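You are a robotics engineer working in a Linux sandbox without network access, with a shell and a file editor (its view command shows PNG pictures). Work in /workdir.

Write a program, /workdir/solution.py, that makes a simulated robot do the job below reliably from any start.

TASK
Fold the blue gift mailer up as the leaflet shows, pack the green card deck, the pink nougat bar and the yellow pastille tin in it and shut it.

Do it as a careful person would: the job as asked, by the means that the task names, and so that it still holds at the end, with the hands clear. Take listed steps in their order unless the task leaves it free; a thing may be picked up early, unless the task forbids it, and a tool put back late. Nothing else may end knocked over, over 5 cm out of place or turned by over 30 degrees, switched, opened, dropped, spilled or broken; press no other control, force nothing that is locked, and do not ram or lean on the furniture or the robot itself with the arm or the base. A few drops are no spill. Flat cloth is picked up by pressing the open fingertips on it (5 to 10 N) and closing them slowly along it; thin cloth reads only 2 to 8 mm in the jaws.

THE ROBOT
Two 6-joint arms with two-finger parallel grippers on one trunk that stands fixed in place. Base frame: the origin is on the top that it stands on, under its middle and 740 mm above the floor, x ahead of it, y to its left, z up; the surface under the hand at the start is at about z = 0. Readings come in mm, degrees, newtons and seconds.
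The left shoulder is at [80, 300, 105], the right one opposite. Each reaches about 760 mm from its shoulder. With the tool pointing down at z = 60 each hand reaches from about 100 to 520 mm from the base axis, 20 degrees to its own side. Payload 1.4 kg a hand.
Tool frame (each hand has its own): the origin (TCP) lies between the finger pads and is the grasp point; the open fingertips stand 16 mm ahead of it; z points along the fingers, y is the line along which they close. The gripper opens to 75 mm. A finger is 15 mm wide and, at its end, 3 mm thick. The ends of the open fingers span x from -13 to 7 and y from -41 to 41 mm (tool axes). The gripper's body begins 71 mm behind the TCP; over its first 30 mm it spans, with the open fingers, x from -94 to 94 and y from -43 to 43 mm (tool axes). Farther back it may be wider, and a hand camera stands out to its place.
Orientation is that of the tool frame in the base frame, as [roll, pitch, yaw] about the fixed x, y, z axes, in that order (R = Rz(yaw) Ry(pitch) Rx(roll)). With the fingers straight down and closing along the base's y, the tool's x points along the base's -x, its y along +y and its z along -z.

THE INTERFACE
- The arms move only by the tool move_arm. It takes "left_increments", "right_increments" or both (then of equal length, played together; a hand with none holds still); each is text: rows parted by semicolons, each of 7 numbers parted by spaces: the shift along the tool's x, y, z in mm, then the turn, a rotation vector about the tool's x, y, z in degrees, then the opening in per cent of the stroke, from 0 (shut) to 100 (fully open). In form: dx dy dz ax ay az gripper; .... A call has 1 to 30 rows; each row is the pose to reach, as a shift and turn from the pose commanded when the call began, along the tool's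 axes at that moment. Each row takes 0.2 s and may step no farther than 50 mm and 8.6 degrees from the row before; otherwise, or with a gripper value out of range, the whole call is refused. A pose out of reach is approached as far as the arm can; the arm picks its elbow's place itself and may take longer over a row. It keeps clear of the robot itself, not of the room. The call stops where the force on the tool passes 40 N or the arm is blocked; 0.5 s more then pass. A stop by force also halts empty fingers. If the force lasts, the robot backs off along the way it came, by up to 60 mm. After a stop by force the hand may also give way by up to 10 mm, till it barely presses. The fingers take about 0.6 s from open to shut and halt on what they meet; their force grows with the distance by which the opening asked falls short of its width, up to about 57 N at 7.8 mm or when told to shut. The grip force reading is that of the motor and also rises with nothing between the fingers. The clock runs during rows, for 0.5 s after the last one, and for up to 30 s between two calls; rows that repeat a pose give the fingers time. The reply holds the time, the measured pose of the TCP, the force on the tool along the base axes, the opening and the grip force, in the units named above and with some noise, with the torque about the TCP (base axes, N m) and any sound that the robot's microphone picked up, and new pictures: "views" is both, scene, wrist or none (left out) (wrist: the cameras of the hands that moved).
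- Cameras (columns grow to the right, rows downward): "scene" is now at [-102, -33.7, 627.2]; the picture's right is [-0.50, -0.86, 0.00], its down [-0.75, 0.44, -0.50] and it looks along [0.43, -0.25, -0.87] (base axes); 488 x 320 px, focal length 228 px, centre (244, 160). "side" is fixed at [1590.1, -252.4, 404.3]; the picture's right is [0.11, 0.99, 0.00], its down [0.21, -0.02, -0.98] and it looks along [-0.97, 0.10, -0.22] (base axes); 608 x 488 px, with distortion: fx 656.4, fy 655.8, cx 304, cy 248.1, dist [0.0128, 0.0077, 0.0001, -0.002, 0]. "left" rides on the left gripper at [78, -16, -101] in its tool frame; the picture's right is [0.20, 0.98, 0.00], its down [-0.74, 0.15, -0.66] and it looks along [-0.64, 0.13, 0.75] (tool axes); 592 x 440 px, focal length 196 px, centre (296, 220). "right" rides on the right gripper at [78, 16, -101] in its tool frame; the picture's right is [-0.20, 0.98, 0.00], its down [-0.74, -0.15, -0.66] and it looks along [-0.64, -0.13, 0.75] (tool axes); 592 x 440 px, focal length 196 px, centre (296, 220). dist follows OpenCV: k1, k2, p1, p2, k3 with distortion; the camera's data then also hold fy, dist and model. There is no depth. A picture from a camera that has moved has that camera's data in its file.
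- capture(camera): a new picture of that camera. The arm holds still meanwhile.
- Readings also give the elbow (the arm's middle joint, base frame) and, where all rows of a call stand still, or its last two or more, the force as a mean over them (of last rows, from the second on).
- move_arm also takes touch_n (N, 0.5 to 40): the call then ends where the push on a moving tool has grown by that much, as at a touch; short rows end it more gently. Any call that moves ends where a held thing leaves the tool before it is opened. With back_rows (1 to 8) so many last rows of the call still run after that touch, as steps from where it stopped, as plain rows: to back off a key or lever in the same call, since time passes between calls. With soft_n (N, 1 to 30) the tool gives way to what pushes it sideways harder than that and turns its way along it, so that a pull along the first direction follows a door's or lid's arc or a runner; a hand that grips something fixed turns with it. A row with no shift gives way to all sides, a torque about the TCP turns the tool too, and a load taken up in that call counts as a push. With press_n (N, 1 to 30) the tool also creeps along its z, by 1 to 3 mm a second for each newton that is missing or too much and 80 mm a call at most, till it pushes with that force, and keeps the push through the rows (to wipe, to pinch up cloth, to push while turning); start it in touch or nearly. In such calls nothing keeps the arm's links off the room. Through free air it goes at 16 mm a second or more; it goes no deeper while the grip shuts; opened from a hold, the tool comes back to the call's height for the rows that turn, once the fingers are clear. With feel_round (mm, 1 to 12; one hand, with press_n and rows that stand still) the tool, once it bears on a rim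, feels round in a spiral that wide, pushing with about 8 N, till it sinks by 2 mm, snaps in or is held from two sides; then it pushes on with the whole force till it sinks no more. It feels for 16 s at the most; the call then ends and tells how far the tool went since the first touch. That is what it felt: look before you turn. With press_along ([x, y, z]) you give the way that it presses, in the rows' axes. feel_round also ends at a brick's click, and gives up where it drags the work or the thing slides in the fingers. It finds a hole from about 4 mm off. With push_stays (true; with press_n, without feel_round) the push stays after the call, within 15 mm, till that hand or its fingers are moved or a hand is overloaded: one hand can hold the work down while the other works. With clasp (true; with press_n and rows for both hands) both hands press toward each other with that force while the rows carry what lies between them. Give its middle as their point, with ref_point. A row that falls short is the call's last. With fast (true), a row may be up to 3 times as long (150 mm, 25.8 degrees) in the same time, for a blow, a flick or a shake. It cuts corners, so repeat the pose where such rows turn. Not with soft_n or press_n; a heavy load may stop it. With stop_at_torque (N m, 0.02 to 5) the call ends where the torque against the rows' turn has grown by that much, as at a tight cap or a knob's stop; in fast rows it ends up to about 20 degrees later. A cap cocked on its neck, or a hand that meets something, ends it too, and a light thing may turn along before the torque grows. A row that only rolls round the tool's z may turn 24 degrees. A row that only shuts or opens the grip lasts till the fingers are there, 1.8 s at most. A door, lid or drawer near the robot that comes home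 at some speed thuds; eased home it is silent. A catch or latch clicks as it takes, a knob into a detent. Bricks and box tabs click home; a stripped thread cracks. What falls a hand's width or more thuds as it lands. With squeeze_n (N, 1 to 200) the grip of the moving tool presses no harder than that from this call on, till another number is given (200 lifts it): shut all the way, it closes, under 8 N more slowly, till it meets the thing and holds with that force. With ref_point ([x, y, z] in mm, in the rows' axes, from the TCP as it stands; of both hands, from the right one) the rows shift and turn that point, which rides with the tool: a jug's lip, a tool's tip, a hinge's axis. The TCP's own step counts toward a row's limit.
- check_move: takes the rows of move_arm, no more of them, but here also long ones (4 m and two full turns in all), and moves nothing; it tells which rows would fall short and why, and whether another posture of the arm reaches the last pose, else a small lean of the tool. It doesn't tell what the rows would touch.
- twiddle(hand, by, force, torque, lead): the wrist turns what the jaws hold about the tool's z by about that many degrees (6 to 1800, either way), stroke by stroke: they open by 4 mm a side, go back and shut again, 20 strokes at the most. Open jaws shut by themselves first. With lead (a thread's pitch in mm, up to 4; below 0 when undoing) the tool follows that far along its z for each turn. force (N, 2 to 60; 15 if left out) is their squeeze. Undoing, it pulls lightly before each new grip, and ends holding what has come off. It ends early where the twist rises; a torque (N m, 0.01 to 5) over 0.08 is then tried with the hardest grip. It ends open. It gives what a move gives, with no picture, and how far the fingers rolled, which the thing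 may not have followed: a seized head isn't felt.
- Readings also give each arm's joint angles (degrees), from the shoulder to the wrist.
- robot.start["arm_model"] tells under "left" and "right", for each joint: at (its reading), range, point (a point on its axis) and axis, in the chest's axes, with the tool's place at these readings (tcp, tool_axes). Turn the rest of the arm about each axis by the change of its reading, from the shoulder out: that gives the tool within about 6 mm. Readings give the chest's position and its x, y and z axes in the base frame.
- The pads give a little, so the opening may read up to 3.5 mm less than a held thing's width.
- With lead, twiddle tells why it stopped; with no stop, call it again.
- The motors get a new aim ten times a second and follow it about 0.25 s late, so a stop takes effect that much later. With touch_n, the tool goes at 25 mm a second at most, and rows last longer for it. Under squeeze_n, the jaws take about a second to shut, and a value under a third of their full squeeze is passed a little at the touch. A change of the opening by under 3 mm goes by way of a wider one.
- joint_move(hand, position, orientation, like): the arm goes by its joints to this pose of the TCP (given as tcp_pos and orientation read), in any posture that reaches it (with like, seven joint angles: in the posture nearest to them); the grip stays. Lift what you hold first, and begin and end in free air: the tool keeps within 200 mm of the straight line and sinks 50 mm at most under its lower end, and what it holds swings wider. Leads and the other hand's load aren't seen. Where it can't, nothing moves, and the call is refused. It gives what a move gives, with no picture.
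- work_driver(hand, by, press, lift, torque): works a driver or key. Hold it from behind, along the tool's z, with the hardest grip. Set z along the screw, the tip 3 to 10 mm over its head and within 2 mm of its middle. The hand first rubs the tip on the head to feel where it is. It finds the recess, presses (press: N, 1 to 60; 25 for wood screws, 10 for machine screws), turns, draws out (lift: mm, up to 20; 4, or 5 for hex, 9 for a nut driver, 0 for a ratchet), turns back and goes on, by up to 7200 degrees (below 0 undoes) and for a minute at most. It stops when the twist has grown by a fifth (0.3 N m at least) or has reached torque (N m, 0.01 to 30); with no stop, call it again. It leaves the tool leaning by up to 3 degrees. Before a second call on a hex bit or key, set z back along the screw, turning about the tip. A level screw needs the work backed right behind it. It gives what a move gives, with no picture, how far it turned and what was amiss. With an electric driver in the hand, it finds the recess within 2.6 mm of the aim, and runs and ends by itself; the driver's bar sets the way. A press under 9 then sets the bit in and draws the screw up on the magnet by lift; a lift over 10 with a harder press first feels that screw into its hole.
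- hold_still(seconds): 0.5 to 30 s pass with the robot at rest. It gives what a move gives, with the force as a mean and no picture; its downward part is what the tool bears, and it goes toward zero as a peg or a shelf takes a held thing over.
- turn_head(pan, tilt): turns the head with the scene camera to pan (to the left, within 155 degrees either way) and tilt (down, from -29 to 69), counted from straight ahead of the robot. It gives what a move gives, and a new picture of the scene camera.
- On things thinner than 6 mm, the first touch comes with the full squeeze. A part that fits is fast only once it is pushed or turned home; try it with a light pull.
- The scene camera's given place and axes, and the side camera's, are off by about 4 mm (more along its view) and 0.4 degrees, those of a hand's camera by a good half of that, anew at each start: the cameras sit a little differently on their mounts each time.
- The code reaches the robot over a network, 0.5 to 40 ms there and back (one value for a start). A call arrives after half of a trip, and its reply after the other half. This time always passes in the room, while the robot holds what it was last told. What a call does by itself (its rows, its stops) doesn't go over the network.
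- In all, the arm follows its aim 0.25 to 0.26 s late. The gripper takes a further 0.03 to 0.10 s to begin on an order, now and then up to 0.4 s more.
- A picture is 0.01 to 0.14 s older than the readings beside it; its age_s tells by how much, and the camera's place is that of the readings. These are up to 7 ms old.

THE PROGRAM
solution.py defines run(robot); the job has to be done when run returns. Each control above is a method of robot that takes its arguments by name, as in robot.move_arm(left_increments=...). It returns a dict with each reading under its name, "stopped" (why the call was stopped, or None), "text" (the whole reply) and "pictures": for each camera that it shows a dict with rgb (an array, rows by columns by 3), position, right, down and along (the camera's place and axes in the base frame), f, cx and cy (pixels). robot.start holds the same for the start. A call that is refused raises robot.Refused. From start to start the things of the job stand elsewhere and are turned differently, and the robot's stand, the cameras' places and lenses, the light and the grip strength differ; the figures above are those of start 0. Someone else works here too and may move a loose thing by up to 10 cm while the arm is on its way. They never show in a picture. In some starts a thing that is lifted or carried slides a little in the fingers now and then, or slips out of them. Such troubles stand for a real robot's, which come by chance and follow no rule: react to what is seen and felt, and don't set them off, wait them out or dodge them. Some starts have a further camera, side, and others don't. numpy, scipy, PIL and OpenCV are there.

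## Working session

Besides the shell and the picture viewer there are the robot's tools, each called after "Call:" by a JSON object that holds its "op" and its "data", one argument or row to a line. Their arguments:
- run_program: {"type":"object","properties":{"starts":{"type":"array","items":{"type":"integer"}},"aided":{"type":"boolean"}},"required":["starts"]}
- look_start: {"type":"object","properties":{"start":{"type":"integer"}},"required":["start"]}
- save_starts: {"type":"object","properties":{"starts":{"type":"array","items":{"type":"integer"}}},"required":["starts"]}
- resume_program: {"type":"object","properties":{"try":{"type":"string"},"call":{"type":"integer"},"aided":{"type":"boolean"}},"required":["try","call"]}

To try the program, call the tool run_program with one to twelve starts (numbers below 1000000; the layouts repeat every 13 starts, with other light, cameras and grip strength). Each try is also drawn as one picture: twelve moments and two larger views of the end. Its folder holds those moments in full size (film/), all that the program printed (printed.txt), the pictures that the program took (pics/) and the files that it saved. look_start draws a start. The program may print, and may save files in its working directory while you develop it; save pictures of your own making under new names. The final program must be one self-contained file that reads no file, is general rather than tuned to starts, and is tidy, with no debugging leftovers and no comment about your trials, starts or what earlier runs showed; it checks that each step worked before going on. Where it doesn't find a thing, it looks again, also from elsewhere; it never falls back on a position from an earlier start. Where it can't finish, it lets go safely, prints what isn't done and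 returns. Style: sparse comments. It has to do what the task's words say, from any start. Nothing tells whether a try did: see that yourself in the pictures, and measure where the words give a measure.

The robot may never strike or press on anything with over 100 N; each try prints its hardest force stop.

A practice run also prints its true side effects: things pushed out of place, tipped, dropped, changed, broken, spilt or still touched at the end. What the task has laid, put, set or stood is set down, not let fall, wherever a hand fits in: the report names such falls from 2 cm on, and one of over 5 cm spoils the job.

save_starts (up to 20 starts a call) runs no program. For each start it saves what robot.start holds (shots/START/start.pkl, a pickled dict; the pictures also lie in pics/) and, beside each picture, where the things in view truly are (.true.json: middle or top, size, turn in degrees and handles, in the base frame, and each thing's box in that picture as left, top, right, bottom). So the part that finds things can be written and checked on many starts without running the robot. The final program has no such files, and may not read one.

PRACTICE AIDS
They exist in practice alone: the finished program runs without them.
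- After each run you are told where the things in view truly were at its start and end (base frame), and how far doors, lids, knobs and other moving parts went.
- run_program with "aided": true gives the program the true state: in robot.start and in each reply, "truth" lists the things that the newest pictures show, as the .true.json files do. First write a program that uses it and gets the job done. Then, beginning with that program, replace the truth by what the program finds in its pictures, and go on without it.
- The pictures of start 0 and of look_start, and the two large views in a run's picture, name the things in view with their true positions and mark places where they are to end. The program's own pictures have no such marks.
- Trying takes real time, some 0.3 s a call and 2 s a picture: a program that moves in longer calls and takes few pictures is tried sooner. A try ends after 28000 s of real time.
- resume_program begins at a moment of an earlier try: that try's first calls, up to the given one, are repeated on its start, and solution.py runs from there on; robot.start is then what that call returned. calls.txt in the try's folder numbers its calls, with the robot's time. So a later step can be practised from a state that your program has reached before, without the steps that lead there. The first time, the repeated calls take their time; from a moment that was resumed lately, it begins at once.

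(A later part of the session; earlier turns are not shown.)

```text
truly, at the start (base frame, mm): blue gift mailer middle [405.0, -198.0, 2.0], turned 119.0 degrees; green card deck middle [295.0, -547.0, 8.0], turned -46.0 degrees; blue gift mailer inside top [402.0, -200.0, 3.0], turned 119.0 degrees; pink nougat bar middle [98.0, -78.0, 8.0], turned -85.0 degrees; yellow pastille tin middle [191.0, 125.0, 8.0], turned 93.0 degrees; blue gift mailer left back ear middle [382.0, -341.0, 2.0], turned to 0.0 degrees (shut 90.0, open 0.0); blue gift mailer left outer wall middle [468.0, -312.0, 2.0], turned to -0.0 degrees (shut 90.0, open 0.0); blue gift mailer back wall middle [326.0, -242.0, 2.0], turned to -0.0 degrees (shut 90.0, open 0.0); blue gift mailer left wall top middle [487.0, -347.0, 2.0], turned to 0.0 degrees (shut 90.0, open 0.0); blue gift mailer left lid wing middle [301.0, -380.0, 2.0], turned to 0.0 degrees (shut 90.0, open 0.0); blue gift mailer left inner wall middle [506.0, -381.0, 2.0], turned to 0.0 degrees (shut 90.0, open 0.0); blue gift mailer left front ear middle [538.0, -255.0, 2.0], turned to -0.0 degrees (shut 90.0, open 0.0); blue gift mailer lid middle [248.0, -285.0, 2.0], turned to -0.0 degrees (shut 90.0, open 0.0); blue gift mailer front wall middle [484.0, -155.0, 2.0], turned to -0.0 degrees (shut 90.0, open 0.0); blue gift mailer right back ear middle [272.0, -141.0, 2.0], turned to 0.0 degrees (shut 90.0, open 0.0); blue gift mailer right outer wall middle [343.0, -84.0, 2.0], turned to -0.0 degrees (shut 90.0, open 0.0)
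truly, at the end (base frame, mm): blue gift mailer middle [267.0, -5.0, 2.0], turned -86.0 degrees; green card deck middle [271.0, -3.0, 11.0], turned 94.0 degrees; blue gift mailer inside top [271.0, -5.0, 3.0], turned -86.0 degrees; pink nougat bar middle [-93.0, 156.0, 8.0], turned -167.0 degrees; yellow pastille tin middle [-105.0, 206.0, 8.0], turned 15.0 degrees; blue gift mailer right lid wing middle [342.0, -109.0, 126.0], turned to 0.8 degrees (shut 90.0, open 0.0); blue gift mailer right wall top middle [273.0, -95.0, 75.0], turned to 81.4 degrees (shut 90.0, open 0.0); blue gift mailer left lid wing middle [326.0, 108.0, 126.0], turned to 0.1 degrees (shut 90.0, open 0.0); blue gift mailer right front ear middle [240.0, -98.0, 39.0], turned to 89.4 degrees (shut 90.0, open 0.0); blue gift mailer right outer wall middle [273.0, -99.0, 38.0], turned to 89.6 degrees (shut 90.0, open 0.0); blue gift mailer right inner wall middle [273.0, -92.0, 40.0], turned to 98.0 degrees (shut 90.0, open 0.0); blue gift mailer right back ear middle [307.0, -93.0, 39.0], turned to 89.4 degrees (shut 90.0, open 0.0); blue gift mailer left wall top middle [260.0, 85.0, 75.0], turned to 89.6 degrees (shut 90.0, open 0.0); blue gift mailer left outer wall middle [260.0, 88.0, 38.0], turned to 89.6 degrees (shut 90.0, open 0.0); blue gift mailer left front ear middle [227.0, 82.0, 39.0], turned to 89.4 degrees (shut 90.0, open 0.0); blue gift mailer left back ear middle [294.0, 87.0, 39.0], turned to 89.4 degrees (shut 90.0, open 0.0)
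truly, parts that move: blue gift mailer left back ear turns from 90 (shut) to 0 (open) degrees: 0 at the start, 0 to 155.2 on the way, 89.4 at the end; blue gift mailer left outer wall turns from 90 (shut) to 0 (open) degrees: -0 at the start, -0 to 91.5 on the way, 89.6 at the end; blue gift mailer back wall turns from 90 (shut) to 0 (open) degrees: -0 at the start, -0.1 to 129.8 on the way, 83.7 at the end; blue gift mailer left wall top turns from 90 (shut) to 0 (open) degrees: 0 at the start, -0.2 to 89.8 on the way, 89.6 at the end; blue gift mailer left lid wing turns from 90 (shut) to 0 (open) degrees: 0 at the start, 0 to 1.4 on the way, 0.1 at the end; blue gift mailer left inner wall turns from 90 (shut) to 0 (open) degrees: 0 at the start, 0 to 101.4 on the way, 89.8 at the end; blue gift mailer left front ear turns from 90 (shut) to 0 (open) degrees: -0 at the start, -0.3 to 169.2 on the way, 89.4 at the end; blue gift mailer lid turns from 90 (shut) to 0 (open) degrees: -0 at the start, -0.4 to 8.8 on the way, 0 at the end
failed

start 74: the program ran to its end; ended at 682 s after 347 calls; force stops 2, the hardest at 45 N; side effects: none; picture: runs/084_start74/film.png
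truly, at the start (base frame, mm): blue gift mailer middle [160.0, 92.0, 2.0], turned -107.0 degrees; green card deck middle [360.0, 268.0, 8.0], turned 113.0 degrees; blue gift mailer inside top [164.0, 90.0, 3.0], turned -107.0 degrees; pink nougat bar middle [252.0, -257.0, 8.0], turned -119.0 degrees; yellow pastille tin middle [203.0, -416.0, 8.0], turned -38.0 degrees; mailer leaflet middle [442.0, -349.0, 133.0], turned -90.0 degrees; blue gift mailer left lid wing middle [362.0, 145.0, 2.0], turned to 0.0 degrees (shut 90.0, open 0.0); blue gift mailer left back ear middle [278.0, 175.0, 2.0], turned to 0.0 degrees (shut 90.0, open 0.0); blue gift mailer left inner wall middle [220.0, 292.0, 2.0], turned to 0.0 degrees (shut 90.0, open 0.0); blue gift mailer left wall top middle [209.0, 254.0, 2.0], turned to 0.0 degrees (shut 90.0, open 0.0); blue gift mailer left outer wall middle [197.0, 216.0, 2.0], turned to -0.0 degrees (shut 90.0, open 0.0); blue gift mailer right lid wing middle [300.0, -64.0, 2.0], turned to 0.0 degrees (shut 90.0, open 0.0); blue gift mailer lid middle [332.0, 40.0, 2.0], turned to -0.0 degrees (shut 90.0, open 0.0); blue gift mailer right back ear middle [212.0, -43.0, 2.0], turned to 0.0 degrees (shut 90.0, open 0.0); blue gift mailer back wall middle [247.0, 65.0, 2.0], turned to -0.0 degrees (shut 90.0, open 0.0); blue gift mailer right inner wall middle [100.0, -109.0, 2.0], turned to 0.0 degrees (shut 90.0, open 0.0)
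truly, at the end (base frame, mm): blue gift mailer middle [251.0, 34.0, 2.0], turned -79.0 degrees; green card deck middle [461.0, 345.0, 8.0], turned 180.0 degrees; blue gift mailer inside top [255.0, 35.0, 3.0], turned -79.0 degrees; pink nougat bar middle [261.0, -317.0, 8.0], turned -175.0 degrees; yellow pastille tin middle [203.0, -416.0, 8.0], turned -38.0 degrees; mailer leaflet middle [442.0, -349.0, 133.0], turned -90.0 degrees; blue gift mailer left inner wall middle [211.0, 239.0, 3.0], turned to 0.0 degrees (shut 90.0, open 0.0); blue gift mailer left wall top middle [219.0, 201.0, 2.0], turned to 0.0 degrees (shut 90.0, open 0.0); blue gift mailer left lid wing middle [324.0, 159.0, 119.0], turned to -0.4 degrees (shut 90.0, open 0.0); blue gift mailer left outer wall middle [226.0, 162.0, 2.0], turned to 0.5 degrees (shut 90.0, open 0.0); blue gift mailer left back ear middle [276.0, 135.0, 42.0], turned to 79.2 degrees (shut 90.0, open 0.0); oak napkin tray middle [210.0, 635.0, 18.0], turned -90.0 degrees; blue gift mailer right wall top middle [277.0, -103.0, 61.0], turned to 40.3 degrees (shut 90.0, open 0.0); blue gift mailer left front ear middle [197.0, 115.0, 41.0], turned to 91.6 degrees (shut 90.0, open 0.0); blue gift mailer right inner wall middle [271.0, -71.0, 79.0], turned to 65.8 degrees (shut 90.0, open 0.0); blue gift mailer right outer wall middle [273.0, -81.0, 30.0], turned to 50.3 degrees (shut 90.0, open 0.0)
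truly, parts that move: blue gift mailer left lid wing turns from 90 (shut) to 0 (open) degrees: 0 at the start, -0.5 to 1.4 on the way, -0.4 at the end; blue gift mailer left back ear turns from 90 (shut) to 0 (open) degrees: 0 at the start, 0 to 154.4 on the way, 79.2 at the end; blue gift mailer left inner wall turns from 90 (shut) to 0 (open) degrees: 0 at the start, 0 to 0.1 on the way, 0 at the end; blue gift mailer left wall top turns from 90 (shut) to 0 (open) degrees: 0 at the start, -0.1 to 0 on the way, 0 at the end; blue gift mailer left outer wall turns from 90 (shut) to 0 (open) degrees: -0 at the start, -0 to 2.3 on the way, 0.5 at the end; blue gift mailer right lid wing turns from 90 (shut) to 0 (open) degrees: 0 at the start, 0 to 1 on the way, 0.7 at the end; blue gift mailer lid turns from 90 (shut) to 0 (open) degrees: -0 at the start, -0.7 to 9.4 on the way, 0.1 at the end; blue gift mailer right back ear turns from 90 (shut) to 0 (open) degrees: 0 at the start, 0 to 158.2 on the way, 88.2 at the end
failed

start 75: the program ran to its end; ended at 202 s after 82 calls; force stops 0; side effects: none; picture: runs/084_start75/film.png
truly, at the start (base frame, mm): blue gift mailer middle [131.0, 122.0, 2.0], turned -79.0 degrees; green card deck middle [292.0, 404.0, 8.0], turned -122.0 degrees; blue gift mailer inside top [135.0, 123.0, 3.0], turned -79.0 degrees; pink nougat bar middle [246.0, -290.0, 8.0], turned 50.0 degrees; yellow pastille tin middle [66.0, -162.0, 8.0], turned -97.0 degrees; mailer leaflet middle [432.0, -257.0, 133.0], turned -88.0 degrees; blue gift mailer left lid wing middle [286.0, 263.0, 2.0], turned to 0.0 degrees (shut 90.0, open 0.0); blue gift mailer tuck flap middle [390.0, 172.0, 2.0], turned to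 -0.0 degrees (shut 90.0, open 0.0); blue gift mailer lid middle [307.0, 156.0, 2.0], turned to -0.0 degrees (shut 90.0, open 0.0); blue gift mailer left back ear middle [197.0, 251.0, 2.0], turned to 0.0 degrees (shut 90.0, open 0.0); blue gift mailer back wall middle [220.0, 139.0, 2.0], turned to -0.0 degrees (shut 90.0, open 0.0); blue gift mailer right inner wall middle [170.0, -83.0, 2.0], turned to 0.0 degrees (shut 90.0, open 0.0); blue gift mailer right lid wing middle [327.0, 48.0, 2.0], turned to 0.0 degrees (shut 90.0, open 0.0); blue gift mailer right wall top middle [163.0, -45.0, 2.0], turned to 0.0 degrees (shut 90.0, open 0.0); blue gift mailer left outer wall middle [106.0, 250.0, 2.0], turned to -0.0 degrees (shut 90.0, open 0.0); blue gift mailer left wall top middle [99.0, 289.0, 2.0], turned to 0.0 degrees (shut 90.0, open 0.0)
truly, at the end (base frame, mm): blue gift mailer middle [131.0, 122.0, 2.0], turned -79.0 degrees; green card deck middle [381.0, 409.0, 8.0], turned -60.0 degrees; blue gift mailer inside top [135.0, 123.0, 3.0], turned -79.0 degrees; pink nougat bar middle [246.0, -290.0, 8.0], turned 50.0 degrees; yellow pastille tin middle [66.0, -162.0, 8.0], turned -97.0 degrees; blue gift mailer left lid wing middle [286.0, 263.0, 2.0], turned to 0.0 degrees (shut 90.0, open 0.0); blue gift mailer left back ear middle [197.0, 251.0, 2.0], turned to 0.0 degrees (shut 90.0, open 0.0); blue gift mailer left inner wall middle [91.0, 327.0, 2.0], turned to 0.0 degrees (shut 90.0, open 0.0); blue gift mailer left wall top middle [99.0, 289.0, 2.0], turned to 0.0 degrees (shut 90.0, open 0.0); mailer leaflet middle [432.0, -257.0, 133.0], turned -88.0 degrees; blue gift mailer left outer wall middle [106.0, 250.0, 2.0], turned to -0.0 degrees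 (shut 90.0, open 0.0); blue gift mailer lid middle [307.0, 156.0, 2.0], turned to -0.0 degrees (shut 90.0, open 0.0); blue gift mailer back wall middle [220.0, 139.0, 2.0], turned to -0.0 degrees (shut 90.0, open 0.0); blue gift mailer tuck flap middle [390.0, 172.0, 2.0], turned to -0.0 degrees (shut 90.0, open 0.0); blue gift mailer left front ear middle [22.0, 217.0, 2.0], turned to -0.0 degrees (shut 90.0, open 0.0); blue gift mailer right inner wall middle [170.0, -83.0, 2.0], turned to 0.0 degrees (shut 90.0, open 0.0)
truly, parts that move: blue gift mailer left lid wing turns from 90 (shut) to 0 (open) degrees: 0 at the start, 0 to 0 on the way, 0 at the end; blue gift mailer tuck flap turns from 90 (shut) to 0 (open) degrees: -0 at the start, -0 to -0 on the way, -0 at the end; blue gift mailer lid turns from 90 (shut) to 0 (open) degrees: -0 at the start, -0 to -0 on the way, -0 at the end; blue gift mailer left back ear turns from 90 (shut) to 0 (open) degrees: 0 at the start, 0 to 0 on the way, 0 at the end; blue gift mailer back wall turns from 90 (shut) to 0 (open) degrees: -0 at the start, -0 to -0 on the way, -0 at the end; blue gift mailer right inner wall turns from 90 (shut) to 0 (open) degrees: 0 at the start, 0 to 0 on the way, 0 at the end; blue gift mailer right lid wing turns from 90 (shut) to 0 (open) degrees: 0 at the start, 0 to 0 on the way, 0 at the end; blue gift mailer right wall top turns from 90 (shut) to 0 (open) degrees: 0 at the start, 0 to 0 on the way, 0 at the end
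failed

start 76: the program ran to its end; ended at 1038 s after 466 calls; force stops 2, the hardest at 46 N; side effects: none; picture: runs/084_start76/film.png
truly, at the start (base frame, mm): blue gift mailer middle [185.0, 198.0, 2.0], turned -91.0 degrees; green card deck middle [435.0, 529.0, 8.0], turned 139.0 degrees; blue gift mailer inside top [189.0, 198.0, 3.0], turned -91.0 degrees; pink nougat bar middle [271.0, -62.0, 8.0], turned -112.0 degrees; yellow pastille tin middle [122.0, -116.0, 8.0], turned 124.0 degrees; blue gift mailer left lid wing middle [367.0, 303.0, 2.0], turned to 0.0 degrees (shut 90.0, open 0.0); blue gift mailer lid middle [365.0, 194.0, 2.0], turned to -0.0 degrees (shut 90.0, open 0.0); mailer leaflet middle [428.0, -171.0, 133.0], turned -91.0 degrees; blue gift mailer tuck flap middle [450.0, 192.0, 2.0], turned to -0.0 degrees (shut 90.0, open 0.0); blue gift mailer left back ear middle [277.0, 310.0, 2.0], turned to 0.0 degrees (shut 90.0, open 0.0); blue gift mailer back wall middle [276.0, 196.0, 2.0], turned to -0.0 degrees (shut 90.0, open 0.0); blue gift mailer left outer wall middle [188.0, 328.0, 2.0], turned to -0.0 degrees (shut 90.0, open 0.0); blue gift mailer right lid wing middle [362.0, 85.0, 2.0], turned to 0.0 degrees (shut 90.0, open 0.0); blue gift mailer left wall top middle [189.0, 368.0, 2.0], turned to 0.0 degrees (shut 90.0, open 0.0); blue gift mailer left inner wall middle [190.0, 407.0, 2.0], turned to 0.0 degrees (shut 90.0, open 0.0); blue gift mailer right back ear middle [272.0, 82.0, 2.0], turned to 0.0 degrees (shut 90.0, open 0.0)
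truly, at the end (base frame, mm): blue gift mailer middle [260.0, -29.0, 2.0], turned -97.0 degrees; green card deck middle [264.0, -32.0, 11.0], turned -96.0 degrees; blue gift mailer inside top [264.0, -30.0, 3.0], turned -97.0 degrees; pink nougat bar middle [267.0, -28.0, 27.0], turned -95.0 degrees; yellow pastille tin middle [267.0, -32.0, 43.0], turned -96.0 degrees; mailer leaflet middle [450.0, -259.0, 133.0], turned -78.0 degrees; blue gift mailer right wall top middle [249.0, -119.0, 75.0], turned to 85.4 degrees (shut 90.0, open 0.0); blue gift mailer right outer wall middle [248.0, -122.0, 38.0], turned to 89.6 degrees (shut 90.0, open 0.0); blue gift mailer right back ear middle [280.0, -123.0, 37.0], turned to 89.5 degrees (shut 90.0, open 0.0); blue gift mailer right lid wing middle [254.0, -112.0, 48.0], turned to 89.1 degrees (shut 90.0, open 0.0); blue gift mailer right inner wall middle [249.0, -115.0, 39.0], turned to 94.0 degrees (shut 90.0, open 0.0); blue gift mailer right front ear middle [216.0, -114.0, 39.0], turned to 89.5 degrees (shut 90.0, open 0.0); blue gift mailer left wall top middle [272.0, 60.0, 75.0], turned to 88.4 degrees (shut 90.0, open 0.0); blue gift mailer left front ear middle [239.0, 64.0, 39.0], turned to 89.4 degrees (shut 90.0, open 0.0); blue gift mailer left outer wall middle [272.0, 64.0, 38.0], turned to 89.6 degrees (shut 90.0, open 0.0); blue gift mailer left inner wall middle [271.0, 56.0, 39.0], turned to 91.1 degrees (shut 90.0, open 0.0)
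truly, parts that move: blue gift mailer left lid wing turns from 90 (shut) to 0 (open) degrees: 0 at the start, -2.4 to 104.8 on the way, 89.1 at the end; blue gift mailer lid turns from 90 (shut) to 0 (open) degrees: -0 at the start, -1.1 to 91.2 on the way, 91.2 at the end; blue gift mailer tuck flap turns from 90 (shut) to 0 (open) degrees: -0 at the start, -0 to 102.5 on the way, 87.6 at the end; blue gift mailer left back ear turns from 90 (shut) to 0 (open) degrees: 0 at the start, 0 to 161.2 on the way, 89.5 at the end; blue gift mailer back wall turns from 90 (shut) to 0 (open) degrees: -0 at the start, -0.1 to 121.9 on the way, 88 at the end; blue gift mailer left outer wall turns from 90 (shut) to 0 (open) degrees: -0 at the start, -0 to 91.1 on the way, 89.6 at the end; blue gift mailer right lid wing turns from 90 (shut) to 0 (open) degrees: 0 at the start, -13.9 to 111.8 on the way, 89.1 at the end; blue gift mailer left wall top turns from 90 (shut) to 0 (open) degrees: 0 at the start, -0.1 to 89.9 on the way, 88.4 at the end
```

```bash
cd /workdir && cp -r src tmp/src_1300 && N=8 ./sum runs/084_start{65,66,67,68,69,70,71,72,73,74,75,76} 2>&1 | cut -c1-420
```

```text
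runs/084_start65: 16 call 495 t1010 cpu0 ALL DONE
   RETRY [pack:2083, lay_in:2071, pick:1187, rows:780, reach:811] the right hand cannot reach its place
runs/084_start66: 0 call 31 t54 cpu10 FAILED Trouble('the left hand fell short of its place')
   RETRY [raise_front:1489, fold_front:1469] stopped in row 21 (left hand): the arm was blocked (forearm on the robots body); the commanded pose is now the measured one
   RETRY [raise_front:1489, fold_front:1469] the left hand fell short of its place
   RETRY [raise_front:1489, fold_front:1469] the left hand fell short of its place
runs/084_start67: 5 call 232 t529 cpu25 FAILED Trouble('the front and back walls do not stand upright')
   RETRY [raise_front:1489, fold_front:1469] stopped in row 20 (left hand): the arm was blocked (forearm on the robots body); the commanded pose is now the measured one
   RETRY [fold_side:2021, lock_side:1998, seat_tabs:1976] stopped in row 2 (right hand): the held thing left the tool; the commanded pose is now the measured one
   RETRY [fold_side:2019, raise_side:1929, brace_walls:1874] the front and back walls do not stand upright
   RETRY [fold_side:2019, raise_side:1929, brace_walls:1874] the front and back walls do not stand upright
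runs/084_start68: 16 call 437 t954 cpu0 ALL DONE
runs/084_start69: 5 call 213 t508 cpu27 FAILED Trouble('the front and back walls do not stand upright')
   RETRY [fold_side:2023] the tabs of the right wall did not click
   RETRY [recover:2316, withdraw:2311, rest:960, travel:953] stopped in row 11 (right hand): the force on the tool passed its limit at 40 N (the readings are from after t
   RETRY [fold_side:2019, raise_side:1929, brace_walls:1874] the front and back walls do not stand upright
runs/084_start70: 16 call 446 t915 cpu0 ALL DONE
runs/084_start71: 16 call 429 t915 cpu0 ALL DONE
runs/084_start72: 16 call 438 t890 cpu0 ALL DONE
runs/084_start73: 9 call 355 t701 cpu1 FAILED Trouble('row 1 steps farther than a row can; nothing moved')
   RETRY [pack:2083, lay_in:2071, pick:1170, travel:952, route:945] the right hand finds no clear way
   RETRY [pack:2083, lay_in:2071, pick:1170, travel:953, call:2375, call:762, call:67, _answer:53] row 17 steps farther than a row can; nothing moved
   RETRY [recover:2316, withdraw:2305, back_off:2293, call:2375, call:762, call:67, _answer:53] row 1 steps farther than a row can; nothing moved
runs/084_start74: 5 call 190 t415 cpu22 FAILED Trouble('the front and back walls do not stand upright')
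   RETRY [fold_side:2023] the tabs of the right wall did not click
   RETRY [fold_side:2019, raise_side:1929, brace_walls:1874] the front and back walls do not stand upright
   RETRY [fold_side:2019, raise_side:1929, brace_walls:1874] the front and back walls do not stand upright
runs/084_start75: 0 call 31 t56 cpu10 FAILED Trouble('the left hand cannot reach its place')
   RETRY [raise_front:1487, clear_area:1268, park:1255, set_down:1200, travel:949, reach:811] the left hand cannot reach its place
   RETRY [raise_front:1487, clear_area:1268, park:1255, set_down:1200, travel:949, reach:811] the left hand cannot reach its place
   RETRY [raise_front:1487, clear_area:1268, park:1255, set_down:1200, travel:949, reach:811] the left hand cannot reach its place
runs/084_start76: 16 call 466 t1038 cpu0 ALL DONE
```

```bash
cd /workdir && cat src/a_geom.py src/c_rig.py
```

```text
"""Folds the blue gift mailer, packs the deck, the nougat bar and the tin in it and shuts it.

Lengths are in mm, angles in degrees and poses are 4 x 4 matrices. A hand's pose is that of the
point between its fingertips. The mailer's frame lies under the middle of its base, with x towards
its right wall and y towards its lid.
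"""
import contextlib
import itertools
import re
import time
from collections import Counter, namedtuple

import cv2
import numpy as np
from numpy.linalg import inv, norm
from scipy import ndimage
from scipy.optimize import minimize
from scipy.spatial.transform import Rotation

X, Y, Z = np.eye(3)
HANDS = ("left", "right")
SIGN = {"left": -1, "right": 1}
OTHER = {"left": "right", "right": "left"}


class Trouble(Exception):
    """A step that did not work."""


# ---------------------------------------------------------------- geometry

def sin(deg):
    return np.sin(np.radians(deg))


def cos(deg):
    return np.cos(np.radians(deg))


def heading(v):
    return np.degrees(np.arctan2(v[1], v[0]))


def wrap(deg):
    return (deg + 180) % 360 - 180


def shift(x=0.0, y=0.0, z=0.0):
    pose = np.eye(4)
    pose[:3, 3] = x, y, z
    return pose


def turn(vector, about=None):
    pose = np.eye(4)
    pose[:3, :3] = cv2.Rodrigues(np.radians(np.asarray(vector, float)))[0]
    if about is not None:
        pose[:3, 3] = about - pose[:3, :3] @ about
    return pose


def turn_of(pose):
    return Rotation.from_matrix(pose[:3, :3]).as_rotvec(degrees=True)


def planar(x, y, yaw):
    return shift(x, y) @ turn(yaw * Z)


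def apply(pose, points):
    return np.asarray(points, float) @ pose[:3, :3].T + pose[:3, 3]


def blend(a, b, share):
    pose = a @ turn(share * turn_of(inv(a) @ b))
    pose[:3, 3] += share * (b[:3, 3] - a[:3, 3])
    return pose


def cuboid(xs, ys, zs):
    return np.array(list(itertools.product(xs, ys, zs)), float)


# ---------------------------------------------------------------- the arms

LOW = np.array([-148.0, -88, 2, -88, 2, -118])
HIGH = np.array([173.0, 118, 175, 88, 178, 118])
UPPER, FORE, WRIST = 264.0, np.array([-60.0, 0, 245]), 74.0
WRIST_TO_TIP = np.array([45.0, 0, 182.3])
TIP_TO_TCP = shift(-1, 0, -16)
STROKE = 75.0
# Sections of a finger: z, least x and thickness.
FINGER = [(0, -5, 1.5), (-16, -15, 3.5), (-27, -25, 5.5), (-56, -57, 16), (-70, -93, 21), (-80, -93, 21)]
# Spheres on the right hand and wrist, and the bars that the robot keeps them off: upper arm, foot and mast.
HAND_BULK = np.array([(85, 17, -127, 22), (65, 14, -130, 15), (31, 8, -139, 18), (-45, 0, -170, 38), (-79, 20, -90, 30),
                      (-86, -16, -63, 14), (-34, 20, -86, 26), (-59, -32, -88, 16), (-1, 25, -84, 20),
                      (-5, -35, -89, 17), (-4, -2, -12, 18)])
WRIST_BULK = np.array([(38, -3, 21, 32), (-57, -9, 25, 43), (0, 0, -WRIST, 46)])
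BARS = np.array([(0, -6, 36, -50, 20, 255, 38), (-2, -2, 12, -3, 1, -5, 40), (61, -292, 12, 75, -307, 69, 36),
                 (66, -373, 28, 71, -224, 39, 25), (30, 3, 0, -183, -8, 600, 14), (12, -1, 35, -12, 0, 82, 32)], float)
# Link, place and radius of the spheres that the robot keeps off the other arm's; the last four are on the fingers.
GUARD = np.array([*[(0, 0, y, 26, 57) for y in (-67, 0, 67)], (0, 0, 0, 90, 56),
                  *[(1, 0, 0, z, 37) for z in range(0, 221, 44)], (2, -30, 0, 0, 78),
                  *[(2, -42, 0, z, 56) for z in range(30, 200, 55)], (3, 0, 0, 8, 48),
                  (4, -63, 0, 5, 39), (4, 28, 0, 7, 33), (5, 80, 0, -121, 24), (5, -47, 0, -162, 28),
                  *[(5, x, s * y, z, radius) for x, y, z, radius in ((-8, 37, -94, 16), (-89, 24, -78, 12), (-8, 1, -12, 14))
                    for s in (1, -1)]])


def shoulder(hand):
    return np.array([60.0, -300 * SIGN[hand], 105.1])


def links(hand, q):
    """Poses of the shoulder, elbow, forearm's end, wrist and fingertips."""
    s = SIGN[hand]
    chain = [shift(*shoulder(hand)) @ turn(s * q[0] * Z) @ shift(20) @ turn(q[1] * Y)]
    chain.append(chain[-1] @ shift(z=UPPER) @ turn(q[2] * Y))
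    chain.append(chain[-1] @ shift(*FORE) @ turn(q[3] * Y))
    chain.append(chain[-1] @ shift(z=WRIST))
    chain.append(chain[-1] @ turn(s * (q[4] - 90) * X) @ turn(s * q[5] * Z) @ shift(*WRIST_TO_TIP))
    return chain


def solve(hand, pose):
    """Joint angles for a pose, and how far they keep from the limits."""
    s = SIGN[hand]
    wrist = apply(pose, -WRIST_TO_TIP) - shoulder(hand)
    swing = heading(wrist)
    back = turn(-swing * Z)
    rest = back @ pose
    pitch = heading(rest[[2, 0], 2]) % 360
    rest = turn(-pitch * Y) @ rest
    side = heading([rest[2, 2], -rest[1, 2]])
    roll = heading((turn(-side * X) @ rest)[:2, 0])
    x, _, z = apply(back, wrist) - [20 + WRIST * sin(pitch), 0, WRIST * cos(pitch)]
    span, fore = np.hypot(x, z), norm(FORE)
    bend = np.degrees(np.arccos(np.clip((span ** 2 - UPPER ** 2 - fore ** 2) / (2 * UPPER * fore), -1, 1)))
    lift = heading([z, x]) - heading([UPPER + fore * cos(bend), fore * sin(bend)])
    elbow = bend - heading(FORE[[2, 0]])
    q = np.array([s * swing, lift, elbow, pitch - lift - elbow, 90 + s * side, s * roll])
    return q, min((q - LOW).min(), (HIGH - q).min(), (UPPER + fore - 6 - span) / 2)


def body_gap(q):
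    """Clearance of a hand from its own arm and from the mast."""
    chain, ends = links("right", q), BARS[:, :6].reshape(-1, 2, 3)
    a, b = np.vstack([apply(chain[0], ends[:2]), ends[2:]]).swapaxes(0, 1)
    balls = np.vstack([apply(chain[4], HAND_BULK[:, :3]), apply(chain[3], WRIST_BULK[:, :3])])[:, None] - a
    shares = np.clip((balls * (b - a)).sum(2) / ((b - a) ** 2).sum(1), 0, 1)
    gaps = (norm(balls - shares[..., None] * (b - a), axis=2) - BARS[:, 6]).min(1)
    return (gaps - np.r_[HAND_BULK[:, 3], WRIST_BULK[:, 3]]).min() - 6


def guard_balls(hand, q, opening):
    frames = np.array([shift(*shoulder(hand)[:2]), *links(hand, q)])[GUARD[:, 0]]
    places = GUARD[:, 1:4].astype(float)
    places[-4:, 1] += np.sign(places[-4:, 1]) * opening / 2
    return np.c_[np.einsum("nij,nj->ni", frames[:, :3, :3], places) + frames[:, :3, 3], GUARD[:, 4]]


def balls_gap(a, b):
    return (norm(a[:, None, :3] - b[:, :3], axis=2) - a[:, 3:] - b[:, 3]).min()


def hand_shapes(hand, opening):
    """Corners of the convex parts of a hand in its own frame."""
    shapes = []
    for s, sections in itertools.product((1, -1), (FINGER[:4], FINGER[3:])):
        shapes.append(np.vstack([cuboid((x, 5 - z / 40), (s * opening / 2, s * (opening / 2 + thick)), (z,))
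                                 for z, x, thick in sections]))
    shapes.append(cuboid((-95, 7), (-43, 43), (-111, -80)))
    shapes.append(np.array([(32 * cos(a) - 45, 32 * sin(a), z) for a in range(0, 360, 45) for z in (-215, -111)]))
    shapes.append(cuboid((66, 100), (-20, 20), (-145, -110)) + 16 * SIGN[hand] * Y)
    shapes.append(cuboid((-20, 70), (-5, 5), (-140, -125)) + 10 * SIGN[hand] * Y)
    return shapes


def arm_shapes(hand, q):
    chain = links(hand, q)
    return [apply(chain[0], cuboid((-34, 34), (-36, 36), (-40, UPPER))),
            apply(chain[1], cuboid((-90, 34), (-42, 42), (-34, 60))),
            apply(chain[1], cuboid((-92, -28), (-34, 34), (0, 275))),
            apply(chain[3], cuboid((-32, 78), (-34, 34), (-WRIST - 30, 32))),
            cuboid((-42, 42), (-42, 42), (-105, 0)) + shoulder(hand)]


# ---------------------------------------------------------------- the mailer

CARD = 3.0
PIVOT = CARD / 2


def make_panels():
    """name: parent, point on the crease, axis of the crease, outline in the flat blank."""
    def whole(half):
        return half + [(-x, y) for x, y in half[::-1]]

    ear = [(90, 57), (135, 56.5), (140, 61), (140, 108), (117, 124), (90, 124.5)]
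    wing = [(82, 129), (95, 131), (108, 136), (120, 144.5), (133, 156), (146.5, 172), (146.5, 202.5), (82, 225)]
    tuck = [(79.5, 231.6), (79.5, 273), (77.5, 283), (72.5, 290.5), (65, 295.7), (56, 297.5)]
    panels = {"base": (None, (0, 0), X, whole([(93, -54), (93, 54)])),
              "front": ("base", (0, -54), -X, whole([(90, -127), (90, -54)])),
              "back": ("base", (0, 54), X, whole([(90, 54), (90, 127)])),
              "lid": ("back", (0, 127), X, whole([(83, 127), (83, 231.6)])),
              "tuck": ("lid", (0, 231.6), X, whole(tuck))}
    for side, s in SIGN.items():
        for name, parent, outline in (
                ("front ear", "front", [(x, -y) for x, y in ear[::-1]]),
                ("back ear", "back", ear),
                ("wing", "lid", wing),
                ("outer", "base", [(93, -54), (166.4, -54), (166.4, 54), (93, 54)]),
                ("top", f"{side} outer", [(166.4, -51), (173, -51), (173, 51), (166.4, 51)]),
                ("inner", f"{side} top", [(173, -51), (243.5, -48), (243.5, 48), (173, 51)])):
            panels[f"{side} {name}"] = (parent, (s * outline[0][0], 0), -s * Y, [(s * x, y) for x, y in outline[::s]])
    return {name: (parent, np.array([*point, PIVOT]), axis, np.array([(x, y, PIVOT) for x, y in outline]))
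            for name, (parent, point, axis, outline) in panels.items()}


PANELS = make_panels()
CREASES = list(PANELS)[1:]
ITEMS = {"green card deck": (88, 57, 16), "pink nougat bar": (115, 36, 16), "yellow pastille tin": (75, 50, 16)}


def fold(angles, base=np.eye(4)):
    """For each panel, the pose that takes it from the flat blank to where these angles put it."""
    poses = {"base": base}
    for name in CREASES:
        parent, point, axis, _ = PANELS[name]
        poses[name] = poses[parent] @ turn(angles.get(name, 0) * axis, point)
    return poses


# ---------------------------------------------------------------- moving

# A goal is a pose, reached on a straight line, or six joint angles, or None to stay.
Step = namedtuple("Step", "goal opening speed wait", defaults=(None, None, 100, 0))
ROW = 0.2
PICTURE_AGE = 0.15
STIFFNESS = 1000 * np.array([300, 400, 440, 17, 14, 12])
REST = np.array([-25.0, -20, 112, 72, 90, 0])


def tool(tip, azimuth, lean=0.0, spin=0.0):
    """A hand whose fingers lean from straight down towards the azimuth. With no spin its camera is on top."""
    return shift(*tip) @ turn(azimuth * Z) @ turn(-lean * Y) @ turn(180 * X) @ turn(spin * Z)


def mirrored(hand, pose):
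    """The left hand's counterpart of a right hand's pose in the mailer's frame."""
    return pose if hand == "right" else np.diag([-1, 1, 1, 1]) @ pose @ np.diag([1, -1, 1, 1])


FINGER_BALLS = np.array([[0, 1, -4, 4], [-4, 2, -16, 8], [-3, 3, -31, 8], [-20, 3, -31, 8], [-5, 6, -49, 11],
                         [-22, 6, -49, 11], [-39, 6, -51, 11], [-7, 10, -69, 14], [-32, 10, -69, 14],
                         [-57, 10, -70, 14], [-81, 10, -79, 14]], float)
PALM_BALLS = np.array([[x, y, -95, 20] for x in (-79, -56, -32, -9) for y in (-26, 0, 26)]
                      + [[-45, 0, z, 35] for z in (-130, -158, -186)] + [[20, 0, -132, 15], [45, 0, -132, 15]], float)


def arm_balls(hand, q, tip, opening):
    """Spheres that fill a hand and its arm; those of the fingers come first."""
    finger = FINGER_BALLS + [0, opening / 2, 0, 0]
    balls = np.vstack([finger, finger * [1, -1, 1, 1], PALM_BALLS, [83, 16 * SIGN[hand], -127, 28]])
    chain = links(hand, q)
    arm = [apply(chain[3], [(0, 0, -WRIST), (20, 0, -35), (48, 0, 0)]),
           apply(chain[1], [(-60, 0, z) for z in range(0, 250, 50)]),
           apply(chain[0], [(0, 0, z) for z in range(0, 270, 53)])]
    return np.vstack([np.c_[apply(tip, balls[:, :3]), balls[:, 3]], np.c_[np.vstack(arm), np.full(14, 38)]])


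def slab(pose, corners):
    low, high = corners.min(0), corners.max(0)
    return pose @ shift(*(low + high) / 2), (high - low) / 2


def strips(name):
    """Slabs that together cover a panel; a wing's slanted edge takes several."""
    edge = SAMPLES[OWNERS == list(PANELS).index(name)]
    bounds = np.linspace(edge[:, 0].min(), edge[:, 0].max(), 6 if "wing" in name else 2)
    return [slab(np.eye(4), edge[(edge[:, 0] > a - 2) & (edge[:, 0] < b + 2)]) for a, b in zip(bounds, bounds[1:])]


STRIPS = [(name, *strip) for name in PANELS for strip in strips(name)]
FEET = np.array([[0, 0, 0], *[shoulder(hand) * [1, 1, 0] for hand in HANDS]])
FOOT_PLATE = np.array([36, 100, 20])
BODY = [slab(shift(30) @ turn(-19.5 * Y), cuboid((-15, 15), (-15, 15), (0, 640))),
        slab(np.eye(4), cuboid((-42, 42), (-42, 42), (0, 50))),
        *[slab(shift(*foot), cuboid((-42, 42), (-42, 42), (0, 140))) for foot in FEET[1:]]]


class Rig:
    """The robot with what it believes about itself and the things round it."""

    def __init__(self, robot):
        self.robot, self.reply, self.belief = robot, dict(robot.start), Belief()
        self.asked = {hand: self.joints(hand) for hand in HANDS}
        self.openings = {hand: self.width(hand) for hand in HANDS}
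        self.adrift = set(HANDS)
        self.fixtures = list(BODY)
        self.items, self.loads, self.grasps, self.packed = {}, {}, {}, []
        self.table, self.work_areas, self.clicks, self.caution = None, [], 0, 0
        self.random = np.random.default_rng(0)

    def joints(self, hand):
        return np.delete(self.reply[hand + "_joint angles"], 2)

    def width(self, hand):
        return self.reply[hand + "_opening"]

    def force(self, hand):
        return np.array(self.reply[hand + "_contact_force"])

    def pose(self, hand):
        return self.belief.hand(hand, self.joints(hand))

    def goal(self, hand):
        return self.belief.hand(hand, self.asked[hand])

    def call(self, control, **arguments):
        """Uses one of the robot's controls and returns the views that come with the reply."""
        reply = getattr(self.robot, control)(**arguments)
        self.reply = {**{key: self.reply[key] for key in self.robot.start}, **reply}
        self.clicks += str(reply.get("heard")).count("click")
        state = [{hand: read(hand) for hand in HANDS} for read in (self.joints, self.width)]
        return [self.belief.mount(View(name, picture, *state, self.loads))
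                for name, picture in (reply.get("pictures") or {}).items() if name in PART]

    def look(self, *cameras):
        time.sleep(PICTURE_AGE)
        return [view for camera in cameras for view in self.call("capture", camera=camera)]

    def rows(self, plans):
        """Joint angles and openings, row by row; the hands take their n-th steps together."""
        rows = {hand: [(self.asked[hand], self.openings[hand])] for hand in plans}
        for steps in itertools.zip_longest(*plans.values(), fillvalue=Step()):
            courses, count = [], 1
            for hand, step in zip(plans, steps):
                course = self.course(hand, rows[hand][-1][0], step.goal)
                marks = [links(hand, course(share))[4] for share in np.linspace(0, 1, 7)]
                for a, b in zip(marks, marks[1:]):
                    way = max(norm((b - a)[:3, 3]), min(5.8, step.speed / 20) * norm(turn_of(inv(a) @ b)))
                    count = max(count, int(np.ceil(6 * way / (step.speed * ROW))))
                courses.append(course)
            for hand, step, course in zip(plans, steps, courses):
                opening = rows[hand][-1][1]
                change = 0 if step.opening is None else step.opening - opening
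                levels = max(1, abs(change) // 3.2)
                rows[hand] += [(course(i / count), opening + change * np.ceil(levels * i / count) / levels)
                               for i in range(1, count + 1)]
                rows[hand] += rows[hand][-1:] * round(max(s.wait for s in steps) / ROW)
        return rows

    def reach(self, hand, goal, gap=body_gap):
        """Joint angles for a goal. Where the arm would be cramped, the hand leans a little about its tip."""
        def slacks(lean):
            q, margin = solve(hand, asked @ turn(lean))
            return np.array([2 * margin - 2, gap(q) - self.caution, min(99, self.wrist_gap(hand, q) - 4)])

        if goal.ndim == 1:
            return goal
        asked, lean = self.belief.reading(hand, goal), np.zeros(3)
        for _ in range(8):
            if (now := slacks(lean)).min() > -0.2:
                break
            slopes = np.array([slacks(lean + 0.1 * axis) - now for axis in (X, Y, Z)]).T[now < 0.5] / 0.1
            lean -= np.linalg.solve(slopes.T @ slopes + 0.1 * np.eye(3), slopes.T @ np.minimum(now[now < 0.5], 0))
            lean *= min(1, 9 / (norm(lean) + 1e-9))
        q, margin = solve(hand, asked @ turn(lean))
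        if margin < 0:
            raise Trouble(f"the {hand} hand cannot reach its place")
        return q

    def body_room(self, q):
        return 2 * (body_gap(q) - self.caution) + 4

    def wrist_gap(self, hand, q):
        return fixture_gap(self, apply(links(hand, q)[3], [(-55, 0, 10)])) - 48

    def course(self, hand, q, goal):
        if goal is None or goal.ndim == 1:
            return lambda share: q if goal is None else q + share * (goal - q)
        start = self.belief.hand(hand, q)
        return lambda share: self.reach(hand, blend(start, goal, share))

    def increments(self, hand, rows):
        back, lines = inv(links(hand, self.asked[hand])[4] @ TIP_TO_TCP), []
        for q, opening in rows:
            change = back @ links(hand, q)[4] @ TIP_TO_TCP
            row = *change[:3, 3], *turn_of(change), np.clip(100 * opening / STROKE, 0, 100)
            lines.append(" ".join(f"{value:.3f}" for value in row))
        return "; ".join(lines)

    def move(self, plans, **options):
        """Plays lists of steps by hand. Rows that fall short are asked again with a slight lean."""
        rows, shorts = self.rows(plans), 0
        while (count := min(31, *map(len, rows.values())) - 1) > 0:
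            texts = {hand + "_increments": self.increments(hand, rows[hand][1:count + 1]) for hand in plans}
            for hand in plans:
                self.asked[hand], self.openings[hand] = rows[hand][count]
            self.call("move_arm", **texts, **options)
            short = {key.split()[0]: int(re.search(r"\d+", text)[0])
                     for key, text in self.reply.items() if "out of reach" in key}
            for hand in plans:
                rows[hand] = rows[hand][min([count, *short.values()]):]
                self.asked[hand], self.openings[hand] = rows[hand][0]
            for hand in HANDS if self.reply["stopped"] else short:
                self.asked[hand] = self.joints(hand) - self.give(
                    hand, self.joints(hand), self.force(hand), self.reply[hand + "_wrist_torque"], TIP_TO_TCP)
                self.adrift.add(hand)
            shorts += len(short)
            if self.reply["stopped"]:
                raise Trouble(f"a move ended early: {self.reply['stopped']}")
            for hand in short:
                if shorts > 9:
                    self.caution = min(8, self.caution + 3)
                    raise Trouble(f"the {hand} hand fell short of its place")
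                rows[hand] = self.roomier(hand, rows[hand], min(18, 4 * shorts), len(plans) == 1)
            for hand in plans if short else ():
                q, opening = rows[hand][0]
                leaning = q + self.random.normal(0, [0, 0, 0, 0.1, 0.1, 0.3])
                rows[hand][:1] = [(via, opening) for via in np.linspace(self.asked[hand], leaning, 4)]

    def roomier(self, hand, rows, berth, other_is_still):
        """These rows with the hand leaning away from the robot itself where they come within the berth of it."""
        def gap(q):
            return min(body_gap(q), self.guard_gap(hand, q) if other_is_still else np.inf) - berth
        return [(self.reach(hand, self.belief.hand(hand, q), gap), opening) for q, opening in rows]

    def guard_gap(self, hand, q):
        other = OTHER[hand]
        return balls_gap(guard_balls(hand, q, self.width(hand))[5:],
                         guard_balls(other, self.asked[other], self.width(other)))

    def go(self, hand, *steps, **options):
        self.move({hand: steps}, **options)

    def anchor(self, hand):
        """Makes the robot's commanded pose known again after a stop."""
        if hand in self.adrift:
            tcp = links(hand, self.asked[hand])[4] @ TIP_TO_TCP
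            angles = Rotation.from_matrix(tcp[:3, :3]).as_euler("xyz", degrees=True)
            with contextlib.suppress(self.robot.Refused):
                self.call("joint_move", hand=hand, position=tcp[:3, 3].tolist(), orientation=angles.tolist())
                self.adrift.remove(hand)

    def obstacles(self, panels=None, skip=()):
        panels = self.belief.panels() if panels is None else panels
        return (self.fixtures + [(panels[name] @ pose, half) for name, pose, half in STRIPS if name not in skip]
                + [slab(pose, item_corners(name)) for name, pose in self.items.items() if name not in skip])

    def room(self, hand, opening, obstacles=None, other_q=None, floor=0.0, berth=1.0):
        """A function that tells how clear of everything an arm is at given joint angles."""
        other = OTHER[hand]
        other_q, their_opening = (self.asked[other], self.openings[other]) if other_q is None else (other_q, 0)
        theirs = arm_balls(other, other_q, self.belief.hand(other, other_q), their_opening)
        guard = guard_balls(other, other_q, their_opening)
        slabs = [(shift(z=floor - 500), [2000, 2000, 500])] + (self.obstacles() if obstacles is None else obstacles)
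        backs, halves = inv([pose for pose, _ in slabs]), np.array([half for _, half in slabs])

        def clearance(q):
            tip = self.belief.hand(hand, q)
            balls = arm_balls(hand, q, tip, opening)[:-6]
            if hand in self.loads:
                load = cuboid((-0.4, 0, 0.4), (-0.35, 0.35), (0,)) * ITEMS[self.loads[hand]]
                balls = np.vstack([balls, np.c_[apply(tip, load), np.full(len(load), 16)]])
            local = balls[:, :3] @ backs[:, :3, :3].transpose(0, 2, 1) + backs[:, None, :3, 3]
            things = norm(np.maximum(abs(local) - halves[:, None], 0), axis=2) - balls[:, 3]
            pads = apply(tip, cuboid((-8,), (-opening / 2, opening / 2), (-16,))) - shoulder(hand) * [1, 1, 0]
            plate = norm(np.maximum(abs(pads) - FOOT_PLATE, 0), axis=1).min() - 42
            outreach = (links(hand, np.r_[0, q[1:]])[3][:3, 3] - shoulder(hand))[0]
            return min(things.min(), balls_gap(balls, theirs) / berth, self.body_room(q), plate, outreach - 50,
                       balls_gap(guard_balls(hand, q, opening)[5:], guard) - 6 - self.caution, self.wrist_gap(hand, q))
        return clearance

    def route(self, hand, end, clearance):
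        """Joint angles to pass through on a clear way to the end."""
        start, berth = self.asked[hand], 14
        needs = [(q, clearance(q) - 3) for q in (start, end)]

        def free(q):
            ways = [(need, abs(q - near).max()) for near, need in needs]
            return clearance(q) > min(berth, *(max(need + way / 4, min(0, need + way)) for need, way in ways))

        def open_way(a, b):
            shares = np.linspace(0, 1, 3 + int((abs(b - a) * [2, 2, 2, 1.3, 1, 0.7]).max() / 4))[1:-1]
            return all(free(a + share * (b - a)) for share in self.random.permutation(shares))

        if open_way(start, end):
            return [end]
        trees = [[[start]], [[end]]]
        for attempt in range(1500):
            berth = min(berth, 20 - attempt / 75)
            spread = min(1.5, 0.3 + attempt / 100) * np.array([20, 18, 18, 22, 22, 25])
            via = start + self.random.uniform() * (end - start) + self.random.normal([0, -0.7, 0, 0, 0, 0]) * spread
            via = np.clip(via, np.maximum(LOW + 4, [-70, -30, 40, -90, 0, -120]), HIGH - 4)
            if not free(via):
                continue
            joined = [next((way + [via] for way in sorted(tree, key=lambda w: norm(w[-1] - via) + 30 * len(w))[:3]
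                            if open_way(way[-1], via)), None) for tree in trees]
            if all(joined):
                return joined[0][1:] + joined[1][-2::-1]
            for tree, way in zip(trees, joined):
                tree += [way] if way else []
        raise Trouble(f"the {hand} hand finds no clear way")

    def travel(self, hand, goal, opening=None):
        """Goes through free air to a pose or to joint angles."""
        end, opening = self.reach(hand, goal), self.openings[hand] if opening is None else opening
        if abs(end - self.asked[hand]).max() < 0.01 and opening == self.openings[hand]:
            return
        way = self.route(hand, end, self.room(hand, self.width(hand) if hand in self.loads else opening, berth=3))
        self.go(hand, Step(opening=opening), *[Step(q, speed=220) for q in way])
        self.anchor(hand)

    def rest(self):
        first, second = sorted(HANDS, key=lambda hand: (self.room(hand, STROKE, [])(REST) < 10, self.asked[hand][1]))
        with contextlib.suppress(Trouble):
            self.travel(first, REST)
        self.travel(second, REST)
        self.travel(first, REST)

    def ease(self, hand, poses, clearance=None):
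        """The least of the joint margins and clearances at these poses."""
        least = np.inf
        for pose in poses:
            q, margin = self.belief.aim(hand, pose)
            least = min(least, 2 * margin, clearance(q) if clearance and margin > 0 else self.body_room(q))
            if least < -10:
                break
        return least

    def best(self, options, score, enough=10):
        """The first option that scores enough, or else the one that scores most."""
        scored = []
        for option in options:
            scored.append((score(option), option))
            if scored[-1][0] >= enough:
                break
        if not scored:
            raise Trouble("there is no room to work")
        return max(scored, key=lambda pair: pair[0])

    @staticmethod
    def give(hand, q, force, torque=(0, 0, 0), point=np.eye(4)):
        """How far the soft joints give under a force and a torque at a point of the hand."""
        here, *nudged = [links(hand, q + d)[4] @ point for d in 0.01 * np.eye(7, 6, -1)]
        work = [np.degrees((pose - here)[:3, 3] @ force) + 1000 * turn_of(pose @ inv(here)) @ torque for pose in nudged]
        return np.degrees(work) / 0.01 / STIFFNESS

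    def pushing(self, hand, pose, force):
        """The pose to ask of the soft arm so that it stays at a pose while it exerts a force."""
        q = self.belief.aim(hand, pose)[0]
        return self.belief.hand(hand, q + self.give(hand, q, force))

    def touch(self, hand, pose, level):
        """Lowers the fingertips from just above a pose onto a surface at a known level. Returns the pose on it."""
        idle, tips = self.force(hand)[2], cuboid((-5, 5), np.array([-1, 1]) * (self.width(hand) / 2 + 1.5), (0,))
        pose = shift(z=level - apply(pose, tips)[:, 2].min()) @ pose
        for depth in range(0, 21, 3):
            self.go(hand, Step(self.pushing(hand, shift(z=-depth) @ pose, -8 * Z), speed=40))
            if self.force(hand)[2] - idle > 5 and (self.pose(hand) - self.goal(hand))[2, 3] > 2:
                break
        else:
            raise Trouble(f"the {hand} hand feels nothing under it")
        q, sunk = self.joints(hand), level - (1.8 if self.width(hand) > 5 else 0.5)
        self.belief.learn(hand, lambda e: apply(self.belief.hand(hand, q, e), tips)[:, 2].min() - sunk, 0.4)
        return pose

    def press(self, hand, pose, level, force):
        """Pushes straight down on a surface with about that force."""
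        pose = self.touch(hand, pose, level)
        self.go(hand, Step(self.pushing(hand, pose, -force * Z), speed=40))
        if force > 15:
            self.go(hand, Step(self.pushing(hand, pose, self.force(hand) * [0.8, 0.8, 0] - force * Z), speed=40))
```

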